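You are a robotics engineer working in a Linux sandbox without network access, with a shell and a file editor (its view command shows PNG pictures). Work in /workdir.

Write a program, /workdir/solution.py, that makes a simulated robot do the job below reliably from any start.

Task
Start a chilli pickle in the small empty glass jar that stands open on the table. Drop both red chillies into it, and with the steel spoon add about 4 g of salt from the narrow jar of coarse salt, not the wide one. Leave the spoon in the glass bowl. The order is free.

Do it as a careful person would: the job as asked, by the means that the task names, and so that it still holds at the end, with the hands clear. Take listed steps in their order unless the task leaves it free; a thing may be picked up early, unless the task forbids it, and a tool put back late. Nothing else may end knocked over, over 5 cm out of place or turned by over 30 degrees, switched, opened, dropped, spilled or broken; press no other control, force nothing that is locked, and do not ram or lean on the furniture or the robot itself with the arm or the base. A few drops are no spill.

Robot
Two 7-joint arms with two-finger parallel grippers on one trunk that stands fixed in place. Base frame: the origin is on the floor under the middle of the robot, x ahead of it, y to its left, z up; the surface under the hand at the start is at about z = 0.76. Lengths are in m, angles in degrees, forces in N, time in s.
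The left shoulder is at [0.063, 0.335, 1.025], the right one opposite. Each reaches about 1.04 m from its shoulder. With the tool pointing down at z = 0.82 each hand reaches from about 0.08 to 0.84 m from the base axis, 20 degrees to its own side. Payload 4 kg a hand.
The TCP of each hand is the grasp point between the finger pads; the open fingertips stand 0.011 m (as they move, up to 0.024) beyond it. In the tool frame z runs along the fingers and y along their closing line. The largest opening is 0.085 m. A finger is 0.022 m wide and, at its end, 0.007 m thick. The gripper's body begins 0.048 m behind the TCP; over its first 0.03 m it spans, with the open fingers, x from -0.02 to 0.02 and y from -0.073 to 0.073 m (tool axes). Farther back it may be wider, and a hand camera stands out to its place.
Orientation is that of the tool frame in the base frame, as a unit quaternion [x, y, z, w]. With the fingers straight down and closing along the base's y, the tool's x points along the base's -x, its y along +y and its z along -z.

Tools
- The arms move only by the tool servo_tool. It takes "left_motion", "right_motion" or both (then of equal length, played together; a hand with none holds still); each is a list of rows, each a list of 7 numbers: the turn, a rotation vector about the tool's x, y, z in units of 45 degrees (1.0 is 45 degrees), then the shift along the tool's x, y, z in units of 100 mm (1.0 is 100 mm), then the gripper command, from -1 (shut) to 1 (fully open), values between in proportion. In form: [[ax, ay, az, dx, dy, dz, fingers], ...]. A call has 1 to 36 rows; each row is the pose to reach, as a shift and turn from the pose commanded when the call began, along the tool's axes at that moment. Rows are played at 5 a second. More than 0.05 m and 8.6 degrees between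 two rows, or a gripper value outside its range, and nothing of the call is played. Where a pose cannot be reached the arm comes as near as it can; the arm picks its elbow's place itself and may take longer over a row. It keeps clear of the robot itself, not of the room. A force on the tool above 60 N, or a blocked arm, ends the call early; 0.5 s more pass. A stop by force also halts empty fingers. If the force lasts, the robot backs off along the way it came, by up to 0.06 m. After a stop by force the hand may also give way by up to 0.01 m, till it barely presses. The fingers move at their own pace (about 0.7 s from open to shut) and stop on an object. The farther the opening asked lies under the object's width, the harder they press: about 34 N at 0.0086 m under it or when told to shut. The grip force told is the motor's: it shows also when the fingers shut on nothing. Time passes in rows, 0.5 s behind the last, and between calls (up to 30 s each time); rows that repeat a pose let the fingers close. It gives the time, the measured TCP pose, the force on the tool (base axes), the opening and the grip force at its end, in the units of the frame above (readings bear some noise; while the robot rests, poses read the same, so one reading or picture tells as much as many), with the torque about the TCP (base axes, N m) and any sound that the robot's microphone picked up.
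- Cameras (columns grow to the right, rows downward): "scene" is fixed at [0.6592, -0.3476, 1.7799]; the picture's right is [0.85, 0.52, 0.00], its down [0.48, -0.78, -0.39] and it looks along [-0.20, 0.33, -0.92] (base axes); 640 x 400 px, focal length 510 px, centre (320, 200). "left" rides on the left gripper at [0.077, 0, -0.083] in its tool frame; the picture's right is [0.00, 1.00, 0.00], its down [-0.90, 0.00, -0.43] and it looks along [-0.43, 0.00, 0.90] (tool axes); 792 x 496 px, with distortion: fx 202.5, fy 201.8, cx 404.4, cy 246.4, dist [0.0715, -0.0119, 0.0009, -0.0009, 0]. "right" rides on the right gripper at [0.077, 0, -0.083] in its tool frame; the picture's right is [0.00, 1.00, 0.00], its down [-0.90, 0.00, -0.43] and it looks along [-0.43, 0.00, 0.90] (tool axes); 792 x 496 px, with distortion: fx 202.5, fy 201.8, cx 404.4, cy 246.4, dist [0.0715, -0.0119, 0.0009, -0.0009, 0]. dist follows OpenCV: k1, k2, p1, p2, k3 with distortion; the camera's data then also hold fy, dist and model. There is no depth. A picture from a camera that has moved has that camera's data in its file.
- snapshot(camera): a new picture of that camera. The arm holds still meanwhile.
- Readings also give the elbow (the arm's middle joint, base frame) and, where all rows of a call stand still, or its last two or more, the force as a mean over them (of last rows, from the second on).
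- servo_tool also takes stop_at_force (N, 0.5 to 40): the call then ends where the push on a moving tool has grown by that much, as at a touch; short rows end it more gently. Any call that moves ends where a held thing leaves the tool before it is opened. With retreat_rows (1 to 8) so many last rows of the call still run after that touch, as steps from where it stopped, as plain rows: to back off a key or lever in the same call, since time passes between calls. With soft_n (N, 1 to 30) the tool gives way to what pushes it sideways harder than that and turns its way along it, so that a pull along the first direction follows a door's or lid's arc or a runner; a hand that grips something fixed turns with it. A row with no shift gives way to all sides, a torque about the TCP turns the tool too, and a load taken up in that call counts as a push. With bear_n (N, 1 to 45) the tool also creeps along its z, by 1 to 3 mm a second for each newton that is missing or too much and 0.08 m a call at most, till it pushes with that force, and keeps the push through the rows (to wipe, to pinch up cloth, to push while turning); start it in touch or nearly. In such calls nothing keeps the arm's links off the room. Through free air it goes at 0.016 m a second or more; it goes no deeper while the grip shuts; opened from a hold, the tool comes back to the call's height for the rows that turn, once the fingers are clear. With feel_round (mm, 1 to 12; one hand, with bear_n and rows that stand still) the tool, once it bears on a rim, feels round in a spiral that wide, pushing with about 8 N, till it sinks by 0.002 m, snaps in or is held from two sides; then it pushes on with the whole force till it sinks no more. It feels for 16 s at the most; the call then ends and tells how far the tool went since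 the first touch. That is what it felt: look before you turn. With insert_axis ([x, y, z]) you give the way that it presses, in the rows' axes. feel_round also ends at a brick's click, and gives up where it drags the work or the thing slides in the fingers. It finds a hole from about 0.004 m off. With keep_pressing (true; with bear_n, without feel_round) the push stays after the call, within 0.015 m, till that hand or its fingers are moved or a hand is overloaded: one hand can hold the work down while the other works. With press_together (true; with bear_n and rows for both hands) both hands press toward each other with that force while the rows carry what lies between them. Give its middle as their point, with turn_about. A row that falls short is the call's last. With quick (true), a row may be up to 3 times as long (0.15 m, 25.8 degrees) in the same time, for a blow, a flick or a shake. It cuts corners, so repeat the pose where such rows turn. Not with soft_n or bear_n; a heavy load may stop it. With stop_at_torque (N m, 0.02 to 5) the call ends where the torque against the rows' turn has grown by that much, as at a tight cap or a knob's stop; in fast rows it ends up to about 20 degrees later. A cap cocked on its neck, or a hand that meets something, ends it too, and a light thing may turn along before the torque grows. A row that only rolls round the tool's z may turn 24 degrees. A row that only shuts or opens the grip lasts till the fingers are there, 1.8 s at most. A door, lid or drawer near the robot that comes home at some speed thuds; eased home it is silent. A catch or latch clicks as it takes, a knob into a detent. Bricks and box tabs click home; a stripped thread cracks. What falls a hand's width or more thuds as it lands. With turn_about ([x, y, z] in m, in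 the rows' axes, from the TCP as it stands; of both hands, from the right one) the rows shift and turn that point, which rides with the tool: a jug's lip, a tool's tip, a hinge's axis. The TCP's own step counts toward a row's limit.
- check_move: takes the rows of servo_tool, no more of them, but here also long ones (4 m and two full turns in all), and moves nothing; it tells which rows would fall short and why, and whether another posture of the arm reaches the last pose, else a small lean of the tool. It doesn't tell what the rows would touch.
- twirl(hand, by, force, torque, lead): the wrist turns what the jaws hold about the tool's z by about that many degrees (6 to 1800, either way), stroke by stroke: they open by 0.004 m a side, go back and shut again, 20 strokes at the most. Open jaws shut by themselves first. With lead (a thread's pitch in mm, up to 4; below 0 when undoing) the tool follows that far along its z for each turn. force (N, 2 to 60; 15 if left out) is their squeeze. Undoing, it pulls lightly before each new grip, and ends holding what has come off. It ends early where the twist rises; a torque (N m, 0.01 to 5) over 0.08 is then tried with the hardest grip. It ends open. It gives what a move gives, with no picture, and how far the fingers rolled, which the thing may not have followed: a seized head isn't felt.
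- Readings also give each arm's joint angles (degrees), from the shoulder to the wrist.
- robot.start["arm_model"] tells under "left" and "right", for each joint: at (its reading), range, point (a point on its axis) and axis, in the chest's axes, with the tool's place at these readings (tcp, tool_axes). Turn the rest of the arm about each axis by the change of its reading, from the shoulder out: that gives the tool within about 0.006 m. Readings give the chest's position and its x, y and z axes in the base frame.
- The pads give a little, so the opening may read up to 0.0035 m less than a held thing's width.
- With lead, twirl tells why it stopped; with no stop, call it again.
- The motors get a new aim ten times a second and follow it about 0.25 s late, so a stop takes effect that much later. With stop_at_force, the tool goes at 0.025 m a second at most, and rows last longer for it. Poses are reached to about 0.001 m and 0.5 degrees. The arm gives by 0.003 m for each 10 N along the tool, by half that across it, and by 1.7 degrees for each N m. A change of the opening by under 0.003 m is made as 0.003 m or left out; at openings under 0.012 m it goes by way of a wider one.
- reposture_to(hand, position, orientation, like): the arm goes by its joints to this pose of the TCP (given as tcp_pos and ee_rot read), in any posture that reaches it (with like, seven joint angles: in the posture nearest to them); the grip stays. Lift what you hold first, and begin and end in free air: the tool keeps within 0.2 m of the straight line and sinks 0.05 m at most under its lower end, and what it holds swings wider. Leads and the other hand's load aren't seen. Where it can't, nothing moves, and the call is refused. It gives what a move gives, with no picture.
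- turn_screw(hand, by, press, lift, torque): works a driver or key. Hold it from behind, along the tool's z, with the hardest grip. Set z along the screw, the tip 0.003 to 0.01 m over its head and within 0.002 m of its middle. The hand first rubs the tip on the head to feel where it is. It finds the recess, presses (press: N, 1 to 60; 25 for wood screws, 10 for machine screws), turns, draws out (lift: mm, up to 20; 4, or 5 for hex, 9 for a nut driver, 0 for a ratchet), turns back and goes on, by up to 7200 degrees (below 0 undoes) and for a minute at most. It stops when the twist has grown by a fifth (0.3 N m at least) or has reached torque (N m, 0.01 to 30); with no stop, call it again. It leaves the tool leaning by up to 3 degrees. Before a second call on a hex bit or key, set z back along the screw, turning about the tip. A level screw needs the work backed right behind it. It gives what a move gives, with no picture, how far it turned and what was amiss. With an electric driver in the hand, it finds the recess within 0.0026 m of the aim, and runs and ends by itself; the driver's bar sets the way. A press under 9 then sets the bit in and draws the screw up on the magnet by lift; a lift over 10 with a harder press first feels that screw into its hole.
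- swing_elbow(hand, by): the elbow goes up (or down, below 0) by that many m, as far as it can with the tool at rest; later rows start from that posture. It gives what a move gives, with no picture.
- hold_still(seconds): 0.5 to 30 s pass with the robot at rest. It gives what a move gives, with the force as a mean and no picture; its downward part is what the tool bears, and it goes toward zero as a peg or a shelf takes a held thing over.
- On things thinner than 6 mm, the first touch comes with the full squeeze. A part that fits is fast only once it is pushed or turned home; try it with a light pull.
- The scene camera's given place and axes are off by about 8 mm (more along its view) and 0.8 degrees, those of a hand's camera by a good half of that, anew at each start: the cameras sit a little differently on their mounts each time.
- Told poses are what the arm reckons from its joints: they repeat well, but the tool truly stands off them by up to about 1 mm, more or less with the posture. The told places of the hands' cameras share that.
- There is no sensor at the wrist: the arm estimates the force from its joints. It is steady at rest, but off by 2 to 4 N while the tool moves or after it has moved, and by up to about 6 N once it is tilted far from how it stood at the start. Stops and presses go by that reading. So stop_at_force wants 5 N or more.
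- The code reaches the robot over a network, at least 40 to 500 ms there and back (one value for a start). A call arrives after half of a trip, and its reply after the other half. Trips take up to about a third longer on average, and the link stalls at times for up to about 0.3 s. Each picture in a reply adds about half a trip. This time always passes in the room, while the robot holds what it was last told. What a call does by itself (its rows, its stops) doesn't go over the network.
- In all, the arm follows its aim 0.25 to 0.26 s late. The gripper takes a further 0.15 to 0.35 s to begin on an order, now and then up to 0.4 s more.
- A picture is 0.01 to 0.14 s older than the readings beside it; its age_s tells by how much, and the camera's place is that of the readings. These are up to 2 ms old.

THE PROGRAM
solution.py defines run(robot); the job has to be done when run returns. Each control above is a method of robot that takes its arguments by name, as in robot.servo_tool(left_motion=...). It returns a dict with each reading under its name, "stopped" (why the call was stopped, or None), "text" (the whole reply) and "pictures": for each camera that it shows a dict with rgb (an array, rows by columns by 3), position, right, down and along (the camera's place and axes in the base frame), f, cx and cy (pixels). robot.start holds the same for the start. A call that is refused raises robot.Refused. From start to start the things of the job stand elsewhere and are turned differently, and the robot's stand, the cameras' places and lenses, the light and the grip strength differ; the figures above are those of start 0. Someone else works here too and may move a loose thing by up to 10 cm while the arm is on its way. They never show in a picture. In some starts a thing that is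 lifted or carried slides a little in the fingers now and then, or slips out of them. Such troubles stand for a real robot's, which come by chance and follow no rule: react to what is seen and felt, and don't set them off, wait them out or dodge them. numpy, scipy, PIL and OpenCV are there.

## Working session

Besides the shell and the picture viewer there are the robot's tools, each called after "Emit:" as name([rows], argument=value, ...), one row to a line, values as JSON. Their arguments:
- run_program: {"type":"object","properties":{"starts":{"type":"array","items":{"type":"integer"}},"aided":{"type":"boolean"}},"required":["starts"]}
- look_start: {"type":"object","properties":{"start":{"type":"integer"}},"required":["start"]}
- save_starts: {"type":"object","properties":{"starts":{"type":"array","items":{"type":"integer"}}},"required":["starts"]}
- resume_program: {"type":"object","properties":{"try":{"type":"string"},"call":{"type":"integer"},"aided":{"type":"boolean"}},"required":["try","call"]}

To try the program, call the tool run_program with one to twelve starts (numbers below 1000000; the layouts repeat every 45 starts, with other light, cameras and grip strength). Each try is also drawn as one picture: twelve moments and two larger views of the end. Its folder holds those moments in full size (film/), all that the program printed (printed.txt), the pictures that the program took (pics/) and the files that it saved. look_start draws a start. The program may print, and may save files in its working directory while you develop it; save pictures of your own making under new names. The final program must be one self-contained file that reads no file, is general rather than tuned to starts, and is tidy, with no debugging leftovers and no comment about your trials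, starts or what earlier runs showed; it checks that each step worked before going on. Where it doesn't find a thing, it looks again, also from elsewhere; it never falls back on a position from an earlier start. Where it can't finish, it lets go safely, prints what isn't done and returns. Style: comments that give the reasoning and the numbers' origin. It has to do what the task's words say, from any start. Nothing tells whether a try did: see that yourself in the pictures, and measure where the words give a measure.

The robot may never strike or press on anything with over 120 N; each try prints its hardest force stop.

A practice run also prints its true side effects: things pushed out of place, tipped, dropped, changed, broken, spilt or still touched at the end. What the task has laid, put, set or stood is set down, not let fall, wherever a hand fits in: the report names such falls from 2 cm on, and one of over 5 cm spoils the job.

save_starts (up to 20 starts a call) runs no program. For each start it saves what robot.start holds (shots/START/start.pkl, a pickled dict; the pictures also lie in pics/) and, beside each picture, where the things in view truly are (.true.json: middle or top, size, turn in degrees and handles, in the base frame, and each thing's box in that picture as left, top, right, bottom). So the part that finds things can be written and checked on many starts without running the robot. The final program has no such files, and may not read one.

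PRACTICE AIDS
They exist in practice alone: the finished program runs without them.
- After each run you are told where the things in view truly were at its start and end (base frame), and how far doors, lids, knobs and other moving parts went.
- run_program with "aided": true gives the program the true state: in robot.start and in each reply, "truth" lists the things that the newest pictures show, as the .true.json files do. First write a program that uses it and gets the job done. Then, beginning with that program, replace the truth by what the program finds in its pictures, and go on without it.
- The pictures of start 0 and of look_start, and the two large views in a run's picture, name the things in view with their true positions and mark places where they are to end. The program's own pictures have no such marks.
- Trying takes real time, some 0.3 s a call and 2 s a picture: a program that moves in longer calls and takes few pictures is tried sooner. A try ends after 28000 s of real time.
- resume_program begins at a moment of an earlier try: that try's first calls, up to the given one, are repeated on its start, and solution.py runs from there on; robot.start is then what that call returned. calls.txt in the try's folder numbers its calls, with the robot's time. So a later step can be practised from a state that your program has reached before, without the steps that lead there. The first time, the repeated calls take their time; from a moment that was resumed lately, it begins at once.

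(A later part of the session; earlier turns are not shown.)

Emit:
run_program(starts=[16,25,18,1,2,3,7,8], aided=true)

```text
start 16: the program ran to its end; ended at 347 s after 252 calls; force stops 0; side effects: none; picture: runs/027_start16/film.png
truly, at the start (base frame, m): chilli middle [0.981, -0.609, 0.763], turned 102.0 degrees; empty jar middle [0.999, -0.22, 0.819], turned 1.0 degrees; chilli middle [1.193, -0.643, 0.764], turned 99.0 degrees; spoon middle [0.84, -0.217, 0.8], turned 103.0 degrees; salt jar middle [0.982, 0.174, 0.821], turned 164.0 degrees; glass bowl middle [0.842, -0.262, 0.787], turned 0.0 degrees; steel bowl middle [0.555, -0.07, 0.815], turned 0.0 degrees; clay cup middle [0.545, -0.175, 0.78], turned 0.0 degrees
truly, at the end (base frame, m): chilli middle [1.079, -0.384, 0.773], turned 129.0 degrees; empty jar middle [0.942, -0.186, 0.819], turned 7.0 degrees; chilli middle [1.193, -0.643, 0.764], turned 99.0 degrees; spoon middle [0.84, -0.217, 0.8], turned 103.0 degrees; salt jar middle [0.982, 0.174, 0.821], turned 164.0 degrees; glass bowl middle [0.842, -0.262, 0.787], turned 0.0 degrees; leafy twig middle [0.918, -0.266, 0.766], turned 0.0 degrees; candle middle [0.835, -0.41, 0.782], turned 0.0 degrees; ginger slice middle [0.96, -0.367, 0.768], turned -150.0 degrees; lemon wedge middle [0.618, -0.318, 0.77], turned -10.0 degrees; orange lid middle [1.172, 0.172, 0.889], turned -14.0 degrees; ginger slice middle [0.952, -0.396, 0.773], turned -80.0 degrees; lemon wedge middle [0.619, -0.348, 0.771], turned 2.0 degrees; ginger slice middle [0.952, -0.398, 0.768], turned 0.0 degrees; white saucer middle [0.97, -0.385, 0.769], turned 0.0 degrees; ginger slice middle [0.99, -0.372, 0.767], turned 136.0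 degrees
Trying again: the right hand has no clear way to the place.
Trying again: the right hand has no clear way to the place.
Trying again: 1 out of reach.
Trying again: 1 out of reach.
Trying again: the right hand was stopped (None).
Trying again: the right hand was stopped (None).
Trying again: the right hand has no clear way to the place.
Trying again: the right hand has no clear way to the place.
Trying again: 1 out of reach.
Trying again: 1 out of reach.
Not done: add the salt (the right hand has no clear way to the place).
Not done: drop both red chillies in (1 out of reach).
In the jar: about 0.0 g of salt and 1 red chillies.

start 25: the program ran to its end; ended at 359 s after 212 calls; force stops 0; side effects: new jar was pushed out of place; picture: runs/027_start25/film.png
truly, at the start (base frame, m): chilli middle [1.16, -0.54, 0.763], turned 140.0 degrees; empty jar middle [0.992, -0.015, 0.819], turned -85.0 degrees; chilli middle [1.377, -0.496, 0.764], turned -66.0 degrees; spoon middle [0.84, -0.117, 0.8], turned 103.0 degrees; salt jar middle [0.87, 0.256, 0.821], turned 0.0 degrees; glass bowl middle [0.842, -0.162, 0.787], turned 0.0 degrees
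truly, at the end (base frame, m): chilli middle [1.16, -0.54, 0.763], turned 140.0 degrees; empty jar middle [1.01, 0.046, 0.819], turned -76.0 degrees; chilli middle [1.377, -0.496, 0.764], turned -66.0 degrees; spoon middle [0.806, -0.181, 0.799], turned -154.0 degrees; salt jar middle [0.87, 0.255, 0.821], turned -1.0 degrees; glass bowl middle [0.842, -0.162, 0.787], turned 0.0 degrees; lemon wedge middle [0.619, -0.248, 0.771], turned 2.0 degrees; lemon wedge middle [0.618, -0.218, 0.77], turned -10.0 degrees; lemon wedge middle [0.618, -0.279, 0.77], turned 5.0 degrees; steel plate middle [0.595, -0.26, 0.77], turned 0.0 degrees; lemon wedge middle [0.57, -0.247, 0.771], turned -1.0 degrees; lemon wedge middle [0.57, -0.219, 0.77], turned 7.0 degrees; lemon wedge middle [0.573, -0.278, 0.77], turned -8.0 degrees; candle middle [0.835, -0.31, 0.782], turned 0.0 degrees; clay cup middle [0.545, -0.075, 0.78], turned 0.0 degrees; leafy twig middle [0.918, -0.166, 0.766], turned 0.0 degrees
Trying again: the right hand was stopped (None).
Trying again: the right hand was stopped (None).
Trying again: 1 out of reach.
Trying again: 1 out of reach.
Trying again: 1 out of reach.
Trying again: 1 out of reach.
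Not done: drop both red chillies in (1 out of reach).
In the jar: about 3.7 g of salt and 0 red chillies.

start 18: the program ran to its end; ended at 649 s after 379 calls; force stops 0; side effects: none; picture: runs/027_start18/film.png
truly, at the start (base frame, m): chilli middle [0.618, -0.205, 0.763], turned -62.0 degrees; empty jar middle [0.996, 0.13, 0.819], turned -10.0 degrees; chilli middle [0.835, -0.459, 0.764], turned 97.0 degrees; spoon middle [0.794, 0.172, 0.8], turned 58.0 degrees; salt jar middle [1.008, 0.481, 0.821], turned 98.0 degrees; glass bowl middle [0.764, 0.139, 0.787], turned -45.0 degrees; lemon wedge middle [0.491, 0.247, 0.77], turned -53.0 degrees; lemon wedge middle [0.523, 0.214, 0.77], turned -40.0 degrees; lemon wedge middle [0.511, 0.271, 0.771], turned -46.0 degrees; lemon wedge middle [0.545, 0.236, 0.771], turned -43.0 degrees; steel plate middle [0.52, 0.244, 0.77], turned -45.0 degrees; lemon wedge middle [0.531, 0.291, 0.77], turned -38.0 degrees; lemon wedge middle [0.566, 0.257, 0.77], turned -55.0 degrees
truly, at the end (base frame, m): chilli middle [0.983, 0.177, 0.808], turned -71.0 degrees; empty jar middle [0.978, 0.164, 0.819], turned -10.0 degrees; chilli middle [0.994, 0.158, 0.803], turned 170.0 degrees; spoon middle [0.746, 0.106, 0.8], turned -118.0 degrees; salt jar middle [1.011, 0.484, 0.821], turned 98.0 degrees; glass bowl middle [0.764, 0.143, 0.787], turned -45.0 degrees; candle middle [0.654, 0.039, 0.782], turned -45.0 degrees; ginger slice middle [0.745, -0.035, 0.768], turned -45.0 degrees; ginger slice middle [0.772, -0.019, 0.768], turned 165.0 degrees; ginger slice middle [0.764, -0.058, 0.768], turned 25.0 degrees; white saucer middle [0.767, -0.039, 0.769], turned -45.0 degrees; ginger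 slice middle [0.791, -0.045, 0.767], turned 95.0 degrees; leafy twig middle [0.814, 0.082, 0.766], turned -45.0 degrees; turmeric slice middle [0.835, -0.125, 0.768], turned 165.0 degrees; turmeric slice middle [0.86, -0.125, 0.773], turned -125.0 degrees; turmeric slice middle [0.861, -0.129, 0.768], turned -45.0 degrees
Trying again: the right hand has no level way to the place.
Trying again: the right hand has no level way to the place.
In the jar: about 3.8 g of salt and 2 red chillies.

start 1: the program ran to its end; ended at 392 s after 207 calls; force stops 0; side effects: none; picture: runs/027_start1/film.png
truly, at the start (base frame, m): chilli middle [0.246, -0.189, 0.763], turned -167.0 degrees; empty jar middle [0.725, -0.021, 0.819], turned 24.0 degrees; chilli middle [0.318, -0.356, 0.764], turned -32.0 degrees; spoon middle [0.683, 0.16, 0.8], turned 13.0 degrees; salt jar middle [0.791, 0.277, 0.821], turned -130.0 degrees; glass bowl middle [0.638, 0.158, 0.787], turned -90.0 degrees; turmeric slice middle [0.519, -0.097, 0.773], turned -170.0 degrees; turmeric slice middle [0.497, -0.114, 0.767], turned 50.0 degrees; turmeric slice middle [0.526, -0.122, 0.769], turned -20.0 degrees; turmeric slice middle [0.502, -0.08, 0.768], turned 120.0 degrees; turmeric slice middle [0.517, -0.1, 0.768], turned -90.0 degrees; blue saucer middle [0.515, -0.105, 0.769], turned -90.0 degrees; chilli middle [0.509, -0.203, 0.764], turned -90.0 degrees; chilli middle [0.509, -0.273, 0.763], turned -95.0 degrees; ginger slice middle [0.499, 0.019, 0.768], turned -20.0 degrees; ginger slice middle [0.527, 0.009, 0.767], turned 50.0 degrees
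truly, at the end (base frame, m): chilli middle [0.697, -0.042, 0.796], turned 73.0 degrees; empty jar middle [0.696, -0.042, 0.819], turned 24.0 degrees; chilli middle [0.705, -0.05, 0.8], turned -50.0 degrees; spoon middle [0.616, 0.126, 0.799], turned -126.0 degrees; salt jar middle [0.791, 0.277, 0.821], turned -130.0 degrees; glass bowl middle [0.639, 0.161, 0.787], turned -90.0 degrees; turmeric slice middle [0.519, -0.097, 0.773], turned -170.0 degrees; turmeric slice middle [0.526, -0.122, 0.769], turned -20.0 degrees; turmeric slice middle [0.517, -0.1, 0.768], turned -90.0 degrees; blue saucer middle [0.515, -0.105, 0.769], turned -90.0 degrees; turmeric slice middle [0.502, -0.08, 0.768], turned 120.0 degrees; turmeric slice middle [0.497, -0.114, 0.767], turned 50.0 degrees; ginger slice middle [0.529, 0.007, 0.767], turned 45.0 degrees; lemon wedge middle [0.582, 0.381, 0.77], turned -100.0 degrees; chilli middle [0.509, -0.203, 0.764], turned -90.0 degrees; ginger slice middle [0.501, 0.019, 0.768], turned -25.0 degrees
In the jar: about 3.9 g of salt and 2 red chillies.

start 2: the program ran to its end; ended at 486 s after 239 calls; force stops 0; side effects: none; picture: runs/027_start2/film.png
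truly, at the start (base frame, m): chilli middle [0.373, -0.046, 0.763], turned -18.0 degrees; empty jar middle [0.686, -0.063, 0.819], turned 106.0 degrees; chilli middle [0.266, -0.33, 0.764], turned -121.0 degrees; spoon middle [0.683, 0.11, 0.8], turned 13.0 degrees; salt jar middle [0.926, 0.122, 0.821], turned 40.0 degrees; glass bowl middle [0.638, 0.108, 0.787], turned -90.0 degrees; candle middle [0.49, 0.115, 0.782], turned -90.0 degrees; turmeric slice middle [0.519, -0.147, 0.773], turned -170.0 degrees; turmeric slice middle [0.497, -0.164, 0.767], turned 50.0 degrees; turmeric slice middle [0.502, -0.13, 0.768], turned 120.0 degrees; turmeric slice middle [0.517, -0.15, 0.768], turned -90.0 degrees; ginger slice middle [0.504, -0.002, 0.773], turned -170.0 degrees; blue saucer middle [0.515, -0.155, 0.769], turned -90.0 degrees; turmeric slice middle [0.526, -0.172, 0.769], turned -20.0 degrees; ginger slice middle [0.502, -0.002, 0.768], turned -90.0 degrees; chilli middle [0.509, -0.253, 0.764], turned -90.0 degrees
truly, at the end (base frame, m): chilli middle [0.669, -0.048, 0.796], turned -97.0 degrees; empty jar middle [0.668, -0.045, 0.819], turned 106.0 degrees; chilli middle [0.672, -0.045, 0.792], turned 169.0 degrees; spoon middle [0.622, 0.07, 0.799], turned -115.0 degrees; salt jar middle [0.927, 0.124, 0.821], turned 50.0 degrees; glass bowl middle [0.638, 0.108, 0.787], turned -90.0 degrees; turmeric slice middle [0.519, -0.147, 0.773], turned -170.0 degrees; turmeric slice middle [0.502, -0.13, 0.768], turned 120.0 degrees; turmeric slice middle [0.517, -0.15, 0.768], turned -90.0 degrees; ginger slice middle [0.526, -0.042, 0.767], turned 49.0 degrees; blue saucer middle [0.515, -0.155, 0.769], turned -90.0 degrees; turmeric slice middle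 [0.526, -0.172, 0.769], turned -20.0 degrees; turmeric slice middle [0.497, -0.164, 0.767], turned 50.0 degrees; ginger slice middle [0.498, -0.032, 0.768], turned -21.0 degrees; white saucer middle [0.514, -0.021, 0.769], turned -92.0 degrees; ginger slice middle [0.532, -0.011, 0.768], turned 119.0 degrees
In the jar: about 3.7 g of salt and 2 red chillies.

start 3: the program ran to its end; ended at 306 s after 170 calls; force stops 0; side effects: none; picture: runs/027_start3/film.png
truly, at the start (base frame, m): chilli middle [0.395, -0.054, 0.763], turned 85.0 degrees; empty jar middle [0.633, -0.161, 0.819], turned -79.0 degrees; chilli middle [0.263, -0.256, 0.764], turned -55.0 degrees; spoon middle [0.683, 0.16, 0.8], turned 13.0 degrees; salt jar middle [0.83, 0.035, 0.821], turned -155.0 degrees; glass bowl middle [0.638, 0.158, 0.787], turned -90.0 degrees; candle middle [0.49, 0.165, 0.782], turned -90.0 degrees; chilli middle [0.509, -0.203, 0.764], turned -90.0 degrees; chilli middle [0.509, -0.273, 0.763], turned -95.0 degrees; chilli middle [0.508, -0.335, 0.763], turned -89.0 degrees; ginger slice middle [0.504, 0.047, 0.773], turned -170.0 degrees; turmeric slice middle [0.497, -0.114, 0.767], turned 50.0 degrees; ginger slice middle [0.502, 0.048, 0.768], turned -90.0 degrees; turmeric slice middle [0.526, -0.122, 0.769], turned -20.0 degrees; turmeric slice middle [0.519, -0.097, 0.773], turned -170.0 degrees; ginger slice middle [0.499, 0.019, 0.768], turned -20.0 degrees
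truly, at the end (base frame, m): chilli middle [0.629, -0.213, 0.797], turned 150.0 degrees; empty jar middle [0.634, -0.218, 0.819], turned -80.0 degrees; chilli middle [0.638, -0.218, 0.792], turned -177.0 degrees; spoon middle [0.617, 0.126, 0.799], turned -126.0 degrees; salt jar middle [0.829, 0.035, 0.821], turned -156.0 degrees; glass bowl middle [0.64, 0.16, 0.787], turned -90.0 degrees; chilli middle [0.509, -0.273, 0.763], turned -95.0 degrees; chilli middle [0.509, -0.203, 0.764], turned -90.0 degrees; chilli middle [0.508, -0.335, 0.763], turned -89.0 degrees; leafy twig middle [0.634, 0.082, 0.766], turned -90.0 degrees; turmeric slice middle [0.526, -0.122, 0.769], turned -20.0 degrees; turmeric slice middle [0.497, -0.114, 0.767], turned 50.0 degrees; turmeric slice middle [0.519, -0.097, 0.773], turned -170.0 degrees; blue saucer middle [0.515, -0.105, 0.769], turned -90.0 degrees; turmeric slice middle [0.517, -0.1, 0.768], turned -90.0 degrees; turmeric slice middle [0.502, -0.08, 0.768], turned 120.0 degrees
In the jar: about 3.7 g of salt and 2 red chillies.

start 7: the program ran to its end; ended at 405 s after 221 calls; force stops 0; side effects: none; picture: runs/027_start7/film.png
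truly, at the start (base frame, m): chilli middle [0.316, -0.014, 0.763], turned -58.0 degrees; empty jar middle [0.849, -0.075, 0.819], turned -19.0 degrees; chilli middle [0.287, -0.255, 0.764], turned 92.0 degrees; spoon middle [0.683, 0.11, 0.8], turned 13.0 degrees; salt jar middle [0.904, 0.263, 0.821], turned 176.0 degrees; glass bowl middle [0.638, 0.108, 0.787], turned -90.0 degrees; turmeric slice middle [0.497, -0.164, 0.767], turned 50.0 degrees; turmeric slice middle [0.519, -0.147, 0.773], turned -170.0 degrees; turmeric slice middle [0.502, -0.13, 0.768], turned 120.0 degrees; turmeric slice middle [0.526, -0.172, 0.769], turned -20.0 degrees; turmeric slice middle [0.517, -0.15, 0.768], turned -90.0 degrees; blue saucer middle [0.515, -0.155, 0.769], turned -90.0 degrees; chilli middle [0.509, -0.253, 0.764], turned -90.0 degrees; chilli middle [0.509, -0.323, 0.763], turned -95.0 degrees; ginger slice middle [0.499, -0.031, 0.768], turned -20.0 degrees; ginger slice middle [0.527, -0.041, 0.767], turned 50.0 degrees
truly, at the end (base frame, m): chilli middle [0.87, -0.087, 0.808], turned -121.0 degrees; empty jar middle [0.856, -0.082, 0.819], turned -18.0 degrees; chilli middle [0.858, -0.081, 0.804], turned 41.0 degrees; spoon middle [0.602, 0.096, 0.799], turned -158.0 degrees; salt jar middle [0.904, 0.261, 0.821], turned 175.0 degrees; glass bowl middle [0.64, 0.111, 0.787], turned -90.0 degrees; steel bowl middle [0.83, 0.395, 0.815], turned -90.0 degrees; red pepper spike middle [0.745, -0.249, 0.77], turned -90.0 degrees; clay cup middle [0.725, 0.405, 0.78], turned -90.0 degrees; chopstick middle [0.85, -0.265, 0.77], turned -131.0 degrees; chopping board middle [0.887, -0.222, 0.764], turned -92.0 degrees; leafy twig middle [0.634, 0.032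, 0.766], turned -90.0 degrees; chopstick middle [0.893, -0.236, 0.77], turned -128.0 degrees; lemon wedge middle [0.582, 0.332, 0.77], turned -100.0 degrees; turmeric end middle [0.928, -0.105, 0.765], turned -90.0 degrees; turmeric slice middle [0.519, -0.147, 0.773], turned -170.0 degrees
In the jar: about 3.6 g of salt and 2 red chillies.

start 8: the program ran to its end; ended at 520 s after 278 calls; force stops 0; side effects: none; picture: runs/027_start8/film.png
truly, at the start (base frame, m): chilli middle [0.41, 0.039, 0.763], turned -6.0 degrees; empty jar middle [0.635, -0.004, 0.819], turned 68.0 degrees; chilli middle [0.411, -0.291, 0.764], turned -23.0 degrees; spoon middle [0.683, 0.21, 0.8], turned 13.0 degrees; salt jar middle [0.796, 0.047, 0.821], turned -34.0 degrees; glass bowl middle [0.638, 0.208, 0.787], turned -90.0 degrees; candle middle [0.49, 0.215, 0.782], turned -90.0 degrees; ginger slice middle [0.504, 0.098, 0.773], turned -170.0 degrees; ginger slice middle [0.502, 0.098, 0.768], turned -90.0 degrees; ginger slice middle [0.499, 0.069, 0.768], turned -20.0 degrees; white saucer middle [0.515, 0.08, 0.769], turned -90.0 degrees; ginger slice middle [0.533, 0.09, 0.768], turned 120.0 degrees; ginger slice middle [0.527, 0.059, 0.767], turned 50.0 degrees; turmeric slice middle [0.497, -0.064, 0.767], turned 50.0 degrees; chilli middle [0.509, -0.153, 0.764], turned -90.0 degrees; turmeric slice middle [0.519, -0.047, 0.773], turned -170.0 degrees
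truly, at the end (base frame, m): chilli middle [0.634, -0.006, 0.796], turned 64.0 degrees; empty jar middle [0.635, -0.004, 0.819], turned 68.0 degrees; chilli middle [0.638, -0.002, 0.792], turned -177.0 degrees; spoon middle [0.612, 0.184, 0.799], turned -137.0 degrees; salt jar middle [0.795, 0.049, 0.821], turned -33.0 degrees; glass bowl middle [0.642, 0.213, 0.787], turned -90.0 degrees; turmeric slice middle [0.519, -0.047, 0.773], turned -170.0 degrees; turmeric slice middle [0.526, -0.072, 0.769], turned -20.0 degrees; turmeric slice middle [0.517, -0.05, 0.768], turned -90.0 degrees; turmeric slice middle [0.497, -0.064, 0.767], turned 50.0 degrees; blue saucer middle [0.515, -0.055, 0.769], turned -90.0 degrees; turmeric slice middle [0.502, -0.03, 0.768], turned 120.0 degrees; chilli middle [0.509, -0.153, 0.764], turned -90.0 degrees; lemon wedge middle [0.521, 0.432, 0.77], turned -85.0 degrees; ginger slice middle [0.527, 0.059, 0.767], turned 50.0 degrees; lemon wedge middle [0.552, 0.431, 0.771], turned -88.0 degrees
Trying again: the salt jar slipped out of the left hand.
In the jar: about 4.7 g of salt and 2 red chillies.
```

```bash
cd /workdir; ls; ls -d */ | head -50; wc -l src/*.py
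```

```text
__pycache__
dev
exp
pics
runs
shots
solution.py
src
src_019
src_020
src_021
src_023
src_024
src_025
src_027
src_edge
start0
view
__pycache__/
dev/
exp/
pics/
runs/
shots/
src/
src_019/
src_020/
src_021/
src_023/
src_024/
src_025/
src_027/
src_edge/
start0/
view/
    97 src/10_geometry.py
   179 src/20_camera.py
   362 src/30_arms.py
   117 src/40_seeing.py
   110 src/45_spoon.py
    58 src/47_jar.py
   138 src/48_salt.py
   278 src/60_job.py
   156 src/65_keeping.py
   496 src/70_salt.py
   221 src/80_chillies.py
    31 src/90_run.py
  2243 total
```

```bash
cd /workdir; cat src/10_geometry.py src/20_camera.py
```

```text
import itertools

import cv2
import numpy as np
from scipy import ndimage
from scipy.optimize import least_squares, minimize
from scipy.spatial import cKDTree
from scipy.spatial.transform import Rotation

UP = np.array([0.0, 0.0, 1.0])
HANDS = ("left", "right")
OTHER = {"left": "right", "right": "left"}
TABLE = 0.76


def unit(v):
    v = np.asarray(v, float)
    return v / np.linalg.norm(v)


def heading(azimuth, dip=0.0):
    """Unit vector at that azimuth, dip degrees below the level."""
    a, d = np.radians(azimuth), np.radians(dip)
    return np.array([np.cos(a) * np.cos(d), np.sin(a) * np.cos(d), -np.sin(d)])


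def azimuth_of(v):
    return float(np.degrees(np.arctan2(v[1], v[0])))


def dip_of(v):
    return float(np.degrees(np.arcsin(np.clip(-unit(v)[2], -1, 1))))


def wrap(degrees):
    return (degrees + 180.0) % 360.0 - 180.0


def turn(axis, degrees):
    return Rotation.from_rotvec(unit(axis) * np.radians(degrees)).as_matrix()


def axes(z, x):
    """Rotation whose third column is z and whose first is as near to x as can be."""
    z = unit(z)
    x = unit(np.asarray(x, float) - z * np.dot(x, z))
    return np.column_stack([x, np.cross(z, x), z])


def pose(position=(0, 0, 0), rotation=np.eye(3)):
    T = np.eye(4)
    T[:3, :3], T[:3, 3] = rotation, position
    return T


def inverse(T):
    return pose(-T[:3, :3].T @ T[:3, 3], T[:3, :3].T)


def carry(T, points):
    return np.asarray(points, float) @ T[:3, :3].T + T[:3, 3]


def shifted(T, by):
    return pose(T[:3, 3] + by, T[:3, :3])


def swung(T, point, axis, degrees):
    """T turned about the line through point."""
    R = turn(axis, degrees)
    return pose(point + R @ (T[:3, 3] - point), R @ T[:3, :3])


def gap(A, B):
    """Distance (m) and angle (degrees) between two poses."""
    cos = (np.trace(A[:3, :3].T @ B[:3, :3]) - 1) / 2
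    return np.linalg.norm(A[:3, 3] - B[:3, 3]), np.degrees(np.arccos(np.clip(cos, -1, 1)))


def line(A, B, step=0.04, swing=7.5):
    """Poses from A (left out) to B, no more than step and swing apart."""
    distance, angle = gap(A, B)
    n = max(1, int(np.ceil(max(distance / step, angle / swing))))
    spin = Rotation.from_matrix(A[:3, :3].T @ B[:3, :3]).as_rotvec()
    return [pose(A[:3, 3] + (B[:3, 3] - A[:3, 3]) * k / n,
                 A[:3, :3] @ Rotation.from_rotvec(spin * k / n).as_matrix()) for k in range(1, n + 1)]


def route(poses, step=0.04, swing=7.5):
    return [T for A, B in zip(poses, poses[1:]) for T in line(A, B, step, swing)]


def circle(centre, radius, normal=UP, n=72):
    R = axes(normal, [0.36, 0.8, 0.48])
    t = np.arange(n) * 2 * np.pi / n
    return np.asarray(centre) + radius * (np.outer(np.cos(t), R[:, 0]) + np.outer(np.sin(t), R[:, 1]))


# ---------------------------------------------------------------- cameras

class Picture:
    """One picture with its camera. mount (shift and rotation vector, camera axes) is the
    correction to the told place; all pictures of a camera share the same array."""

    def __init__(self, data, mount, name, tool, opening):
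        self.name, self.mount, self.tool, self.opening = name, mount, tool, opening
        self.rgb = np.ascontiguousarray(data["rgb"])
        told = np.column_stack([data["right"], data["down"], data["along"]])
        self.told = pose(data["position"], Rotation.from_matrix(told).as_matrix())
        self.focal = np.array([data["f"], data.get("fy", data["f"])])
        self.centre = np.array([data["cx"], data["cy"]]) - 0.5
        self.dist = np.array(data.get("dist", np.zeros(5)), float)
        self.cover = []         # balls (x, y, z, radius) round what the hand holds, where that is in the way

    def place(self, mount=None):
        m = self.mount if mount is None else mount
        return self.told @ pose(m[:3], Rotation.from_rotvec(m[3:]).as_matrix())

    @property
    def eye(self):
        return self.place()[:3, 3]

    def project(self, points):
        c = carry(inverse(self.place()), points)
        x, y = np.moveaxis(c[..., :2] / np.maximum(c[..., 2:], 1e-4), -1, 0)
        r = np.minimum(x * x + y * y, 6.0)      # beyond the corners the polynomial folds back
        k1, k2, p1, p2 = self.dist[:4]
        g = 1 + k1 * r + k2 * r * r
        return np.stack([x * g + 2 * p1 * x * y + p2 * (r + 2 * x * x),
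                         y * g + 2 * p2 * x * y + p1 * (r + 2 * y * y)], -1) * self.focal + self.centre

    def bearings(self, pixels):
        """Lines of sight in the camera's own axes."""
        seen = ((np.asarray(pixels, float) - self.centre) / self.focal).reshape(-1, 1, 2)
        flat = cv2.undistortPointsIter(seen, np.eye(3), self.dist, None, None, (1, 20, 0))[:, 0]
        return np.column_stack([flat, np.ones(len(flat))])

    def on_level(self, pixels, z):
        T = self.place()
        rays = self.bearings(pixels) @ T[:3, :3].T
        return T[:3, 3] + rays * ((z - T[2, 3]) / rays[:, 2])[:, None]

    def sample(self, image, points):
        pixels = self.project(points).astype(np.float32)
        count = pixels.size // 2
        flat = np.resize(pixels, (-(-count // 512), 512, 2))        # remap takes no very long rows
        values = cv2.remap(image, flat, None, cv2.INTER_LINEAR).reshape((-1,) + image.shape[2:])
        return values[:count].reshape(pixels.shape[:-1] + image.shape[2:])

    def free(self):
        """1 where the picture shows the room and not the camera's own gripper. The outline is that
        of a finger and its link (y and z in mm, on the tool's upper face), drawn 3 mm too large."""
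        mask = np.ones(self.rgb.shape[:2], np.uint8)
        half = 500 * self.opening
        tip = 25 - 13 * (half / 42.5) ** 3          # the fingers draw back as they open
        side = np.array([[0, -44], [0.75 * half - 3, -42], [0.75 * half - 3, tip - 19], [half - 4, tip], [half + 9, tip],
                         [half + 15, tip - 13], [half + 16, tip - 39], [half + 31, tip - 42], [half + 37, tip - 47],
                         [64 + half / 3, -62], [64 + half / 3, -75], [0, -75]])
        shapes = [carry(self.tool, np.column_stack([np.full(len(side), 11), side * [sign, 1]]) / 1000) for sign in (-1, 1)]
        shapes += [circle(centre, radius, centre - self.eye, 16) for *centre, radius in self.cover
                   if (centre - self.eye) @ self.told[:3, 2] > radius]
        for shape in shapes:
            cv2.fillPoly(mask, [np.int32(self.project(shape))], 0)
        return mask

    def shows(self, points):
        return self.sample(self.free().astype(np.float32), points) > 0.99

    def grain(self, points):
        """Size of a pixel at these points, on a level surface (mean of both directions)."""
        rays = np.asarray(points) - self.eye
        distance = np.linalg.norm(rays, axis=-1)
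        return distance / self.focal[0] / np.sqrt(np.maximum(-rays[..., 2] / distance, 0.05))


class Grid:
    """Level raster in the base frame: rows run along x, columns along y."""

    def __init__(self, low, high, step):
        self.low, self.step = np.array(low[:2], float), step
        self.shape = tuple(int(round((b - a) / step)) + 1 for a, b in zip(low[:2], high[:2]))

    @classmethod
    def around(cls, centre, reach, step):
        return cls(np.array(centre[:2]) - reach, np.array(centre[:2]) + reach, step)

    def points(self, z):
        cells = np.moveaxis(np.indices(self.shape), 0, -1)
        return self.at(cells, z)

    def at(self, cells, z):
        xy = self.low + np.asarray(cells, float) * self.step
        return np.concatenate([xy, np.full(xy.shape[:-1] + (1,), z)], -1)

    def cell(self, points):
        return (np.asarray(points)[..., :2] - self.low) / self.step


def blur(image, sigma):
    return cv2.GaussianBlur(image, (0, 0), sigma)


def peak(score):
    """Place of the highest value, to a fraction of a cell."""
    i, j = np.unravel_index(np.argmax(score), score.shape)
    place = np.array([i, j], float)
    if 0 < i < score.shape[0] - 1 and 0 < j < score.shape[1] - 1:
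        for k, (a, b, c) in enumerate((score[i - 1:i + 2, j], score[i, j - 1:j + 2])):
            place[k] += 0.5 * (a - c) / min(a - 2 * b + c, -1e-9)
    return place, float(score[i, j])


def cloth_matches(a, b, reach):
    """Spots of the tablecloth seen in both pictures, as lines of sight in each. reach (cells)
    stays under half of the pattern's 4 cm repeat."""
    grid = Grid((0.15, -0.7), (1.25, 0.7), 0.002)
    points = grid.points(TABLE)
    grains = [p.grain(points) for p in (a, b)]
    usable = a.shows(points) & b.shows(points) & (np.maximum(*grains) < 0.0045)
    half = 13
    usable = cv2.erode(usable.astype(np.uint8), np.ones((2 * half + 7,) * 2, np.uint8), borderValue=0)
    usable[:half + reach + 1] = usable[-half - reach - 1:] = 0
    usable[:, :half + reach + 1] = usable[:, -half - reach - 1:] = 0
    if not usable.any():
        return None
    flat = [blur(p.sample(np.log(p.rgb[..., 1].astype(np.float32) + 12), points), 0.9) for p in (a, b)]
    flat = [f - blur(f, 6) for f in flat]
    corners = cv2.goodFeaturesToTrack(flat[0], 150, 0.02, 12, mask=usable, blockSize=13)
    found = []
    for j, i in [] if corners is None else corners[:, 0].astype(int):
        w = half + reach
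        score = cv2.matchTemplate(flat[1][i - w:i + w + 1, j - w:j + w + 1],
                                  flat[0][i - half:i + half + 1, j - half:j + half + 1], cv2.TM_CCOEFF_NORMED)
        place, best = peak(score)
        if best > 0.75 and np.abs(place - reach).max() < reach - 0.5:
            found.append([i, j, i + place[0] - reach, j + place[1] - reach, np.hypot(grains[0][i, j], grains[1][i, j])])
    if len(found) < 8:
        return None
    found = np.array(found)
    return (a, b, a.bearings(a.project(grid.at(found[:, :2], TABLE))),
            b.bearings(b.project(grid.at(found[:, 2:4], TABLE))), found[:, 4])


def calibrate(pictures, mounts):
    """Finds how each camera sits on its mount: with the right mounts, a spot of the cloth lies
    at the same place in all pictures. The priors are the told errors of the cameras. Returns the
    number of spots that agree."""
    names = sorted({p.name for p in pictures})
    spread = np.tile([0.003, 0.003, 0.006, 0.006, 0.006, 0.006], len(names))

    def misfit(x, pairs):
        trial = dict(zip(names, (x * spread).reshape(-1, 6)))
        parts = [x]
        for a, b, seen_a, seen_b, size in pairs:
            spots = []
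            for p, seen in ((a, seen_a), (b, seen_b)):
                T = p.place(trial[p.name])
                rays = seen @ T[:3, :3].T
                spots.append(T[:2, 3] + rays[:, :2] * ((TABLE - T[2, 3]) / rays[:, 2:]))
            error = (spots[0] - spots[1]) / (0.3 * size[:, None] + 0.0003)
            parts.append((error / (1 + np.sum(error ** 2, 1, keepdims=True) / 4) ** 0.35).ravel())
        return np.concatenate(parts)

    x = np.concatenate([mounts[n] for n in names]) / spread
    agreeing = 0
    for reach in (10, 4):
        pairs = [m for a, b in itertools.combinations(pictures, 2) for m in [cloth_matches(a, b, reach)] if m]
        if not pairs:
            break
        fit = least_squares(misfit, x, args=(pairs,), max_nfev=25)
        x = fit.x
        for n, m in zip(names, (x * spread).reshape(-1, 6)):
            mounts[n][:] = m
        agreeing = int(np.sum(np.hypot(*fit.fun[len(x):].reshape(-1, 2).T) < 1.2))
    return agreeing
```

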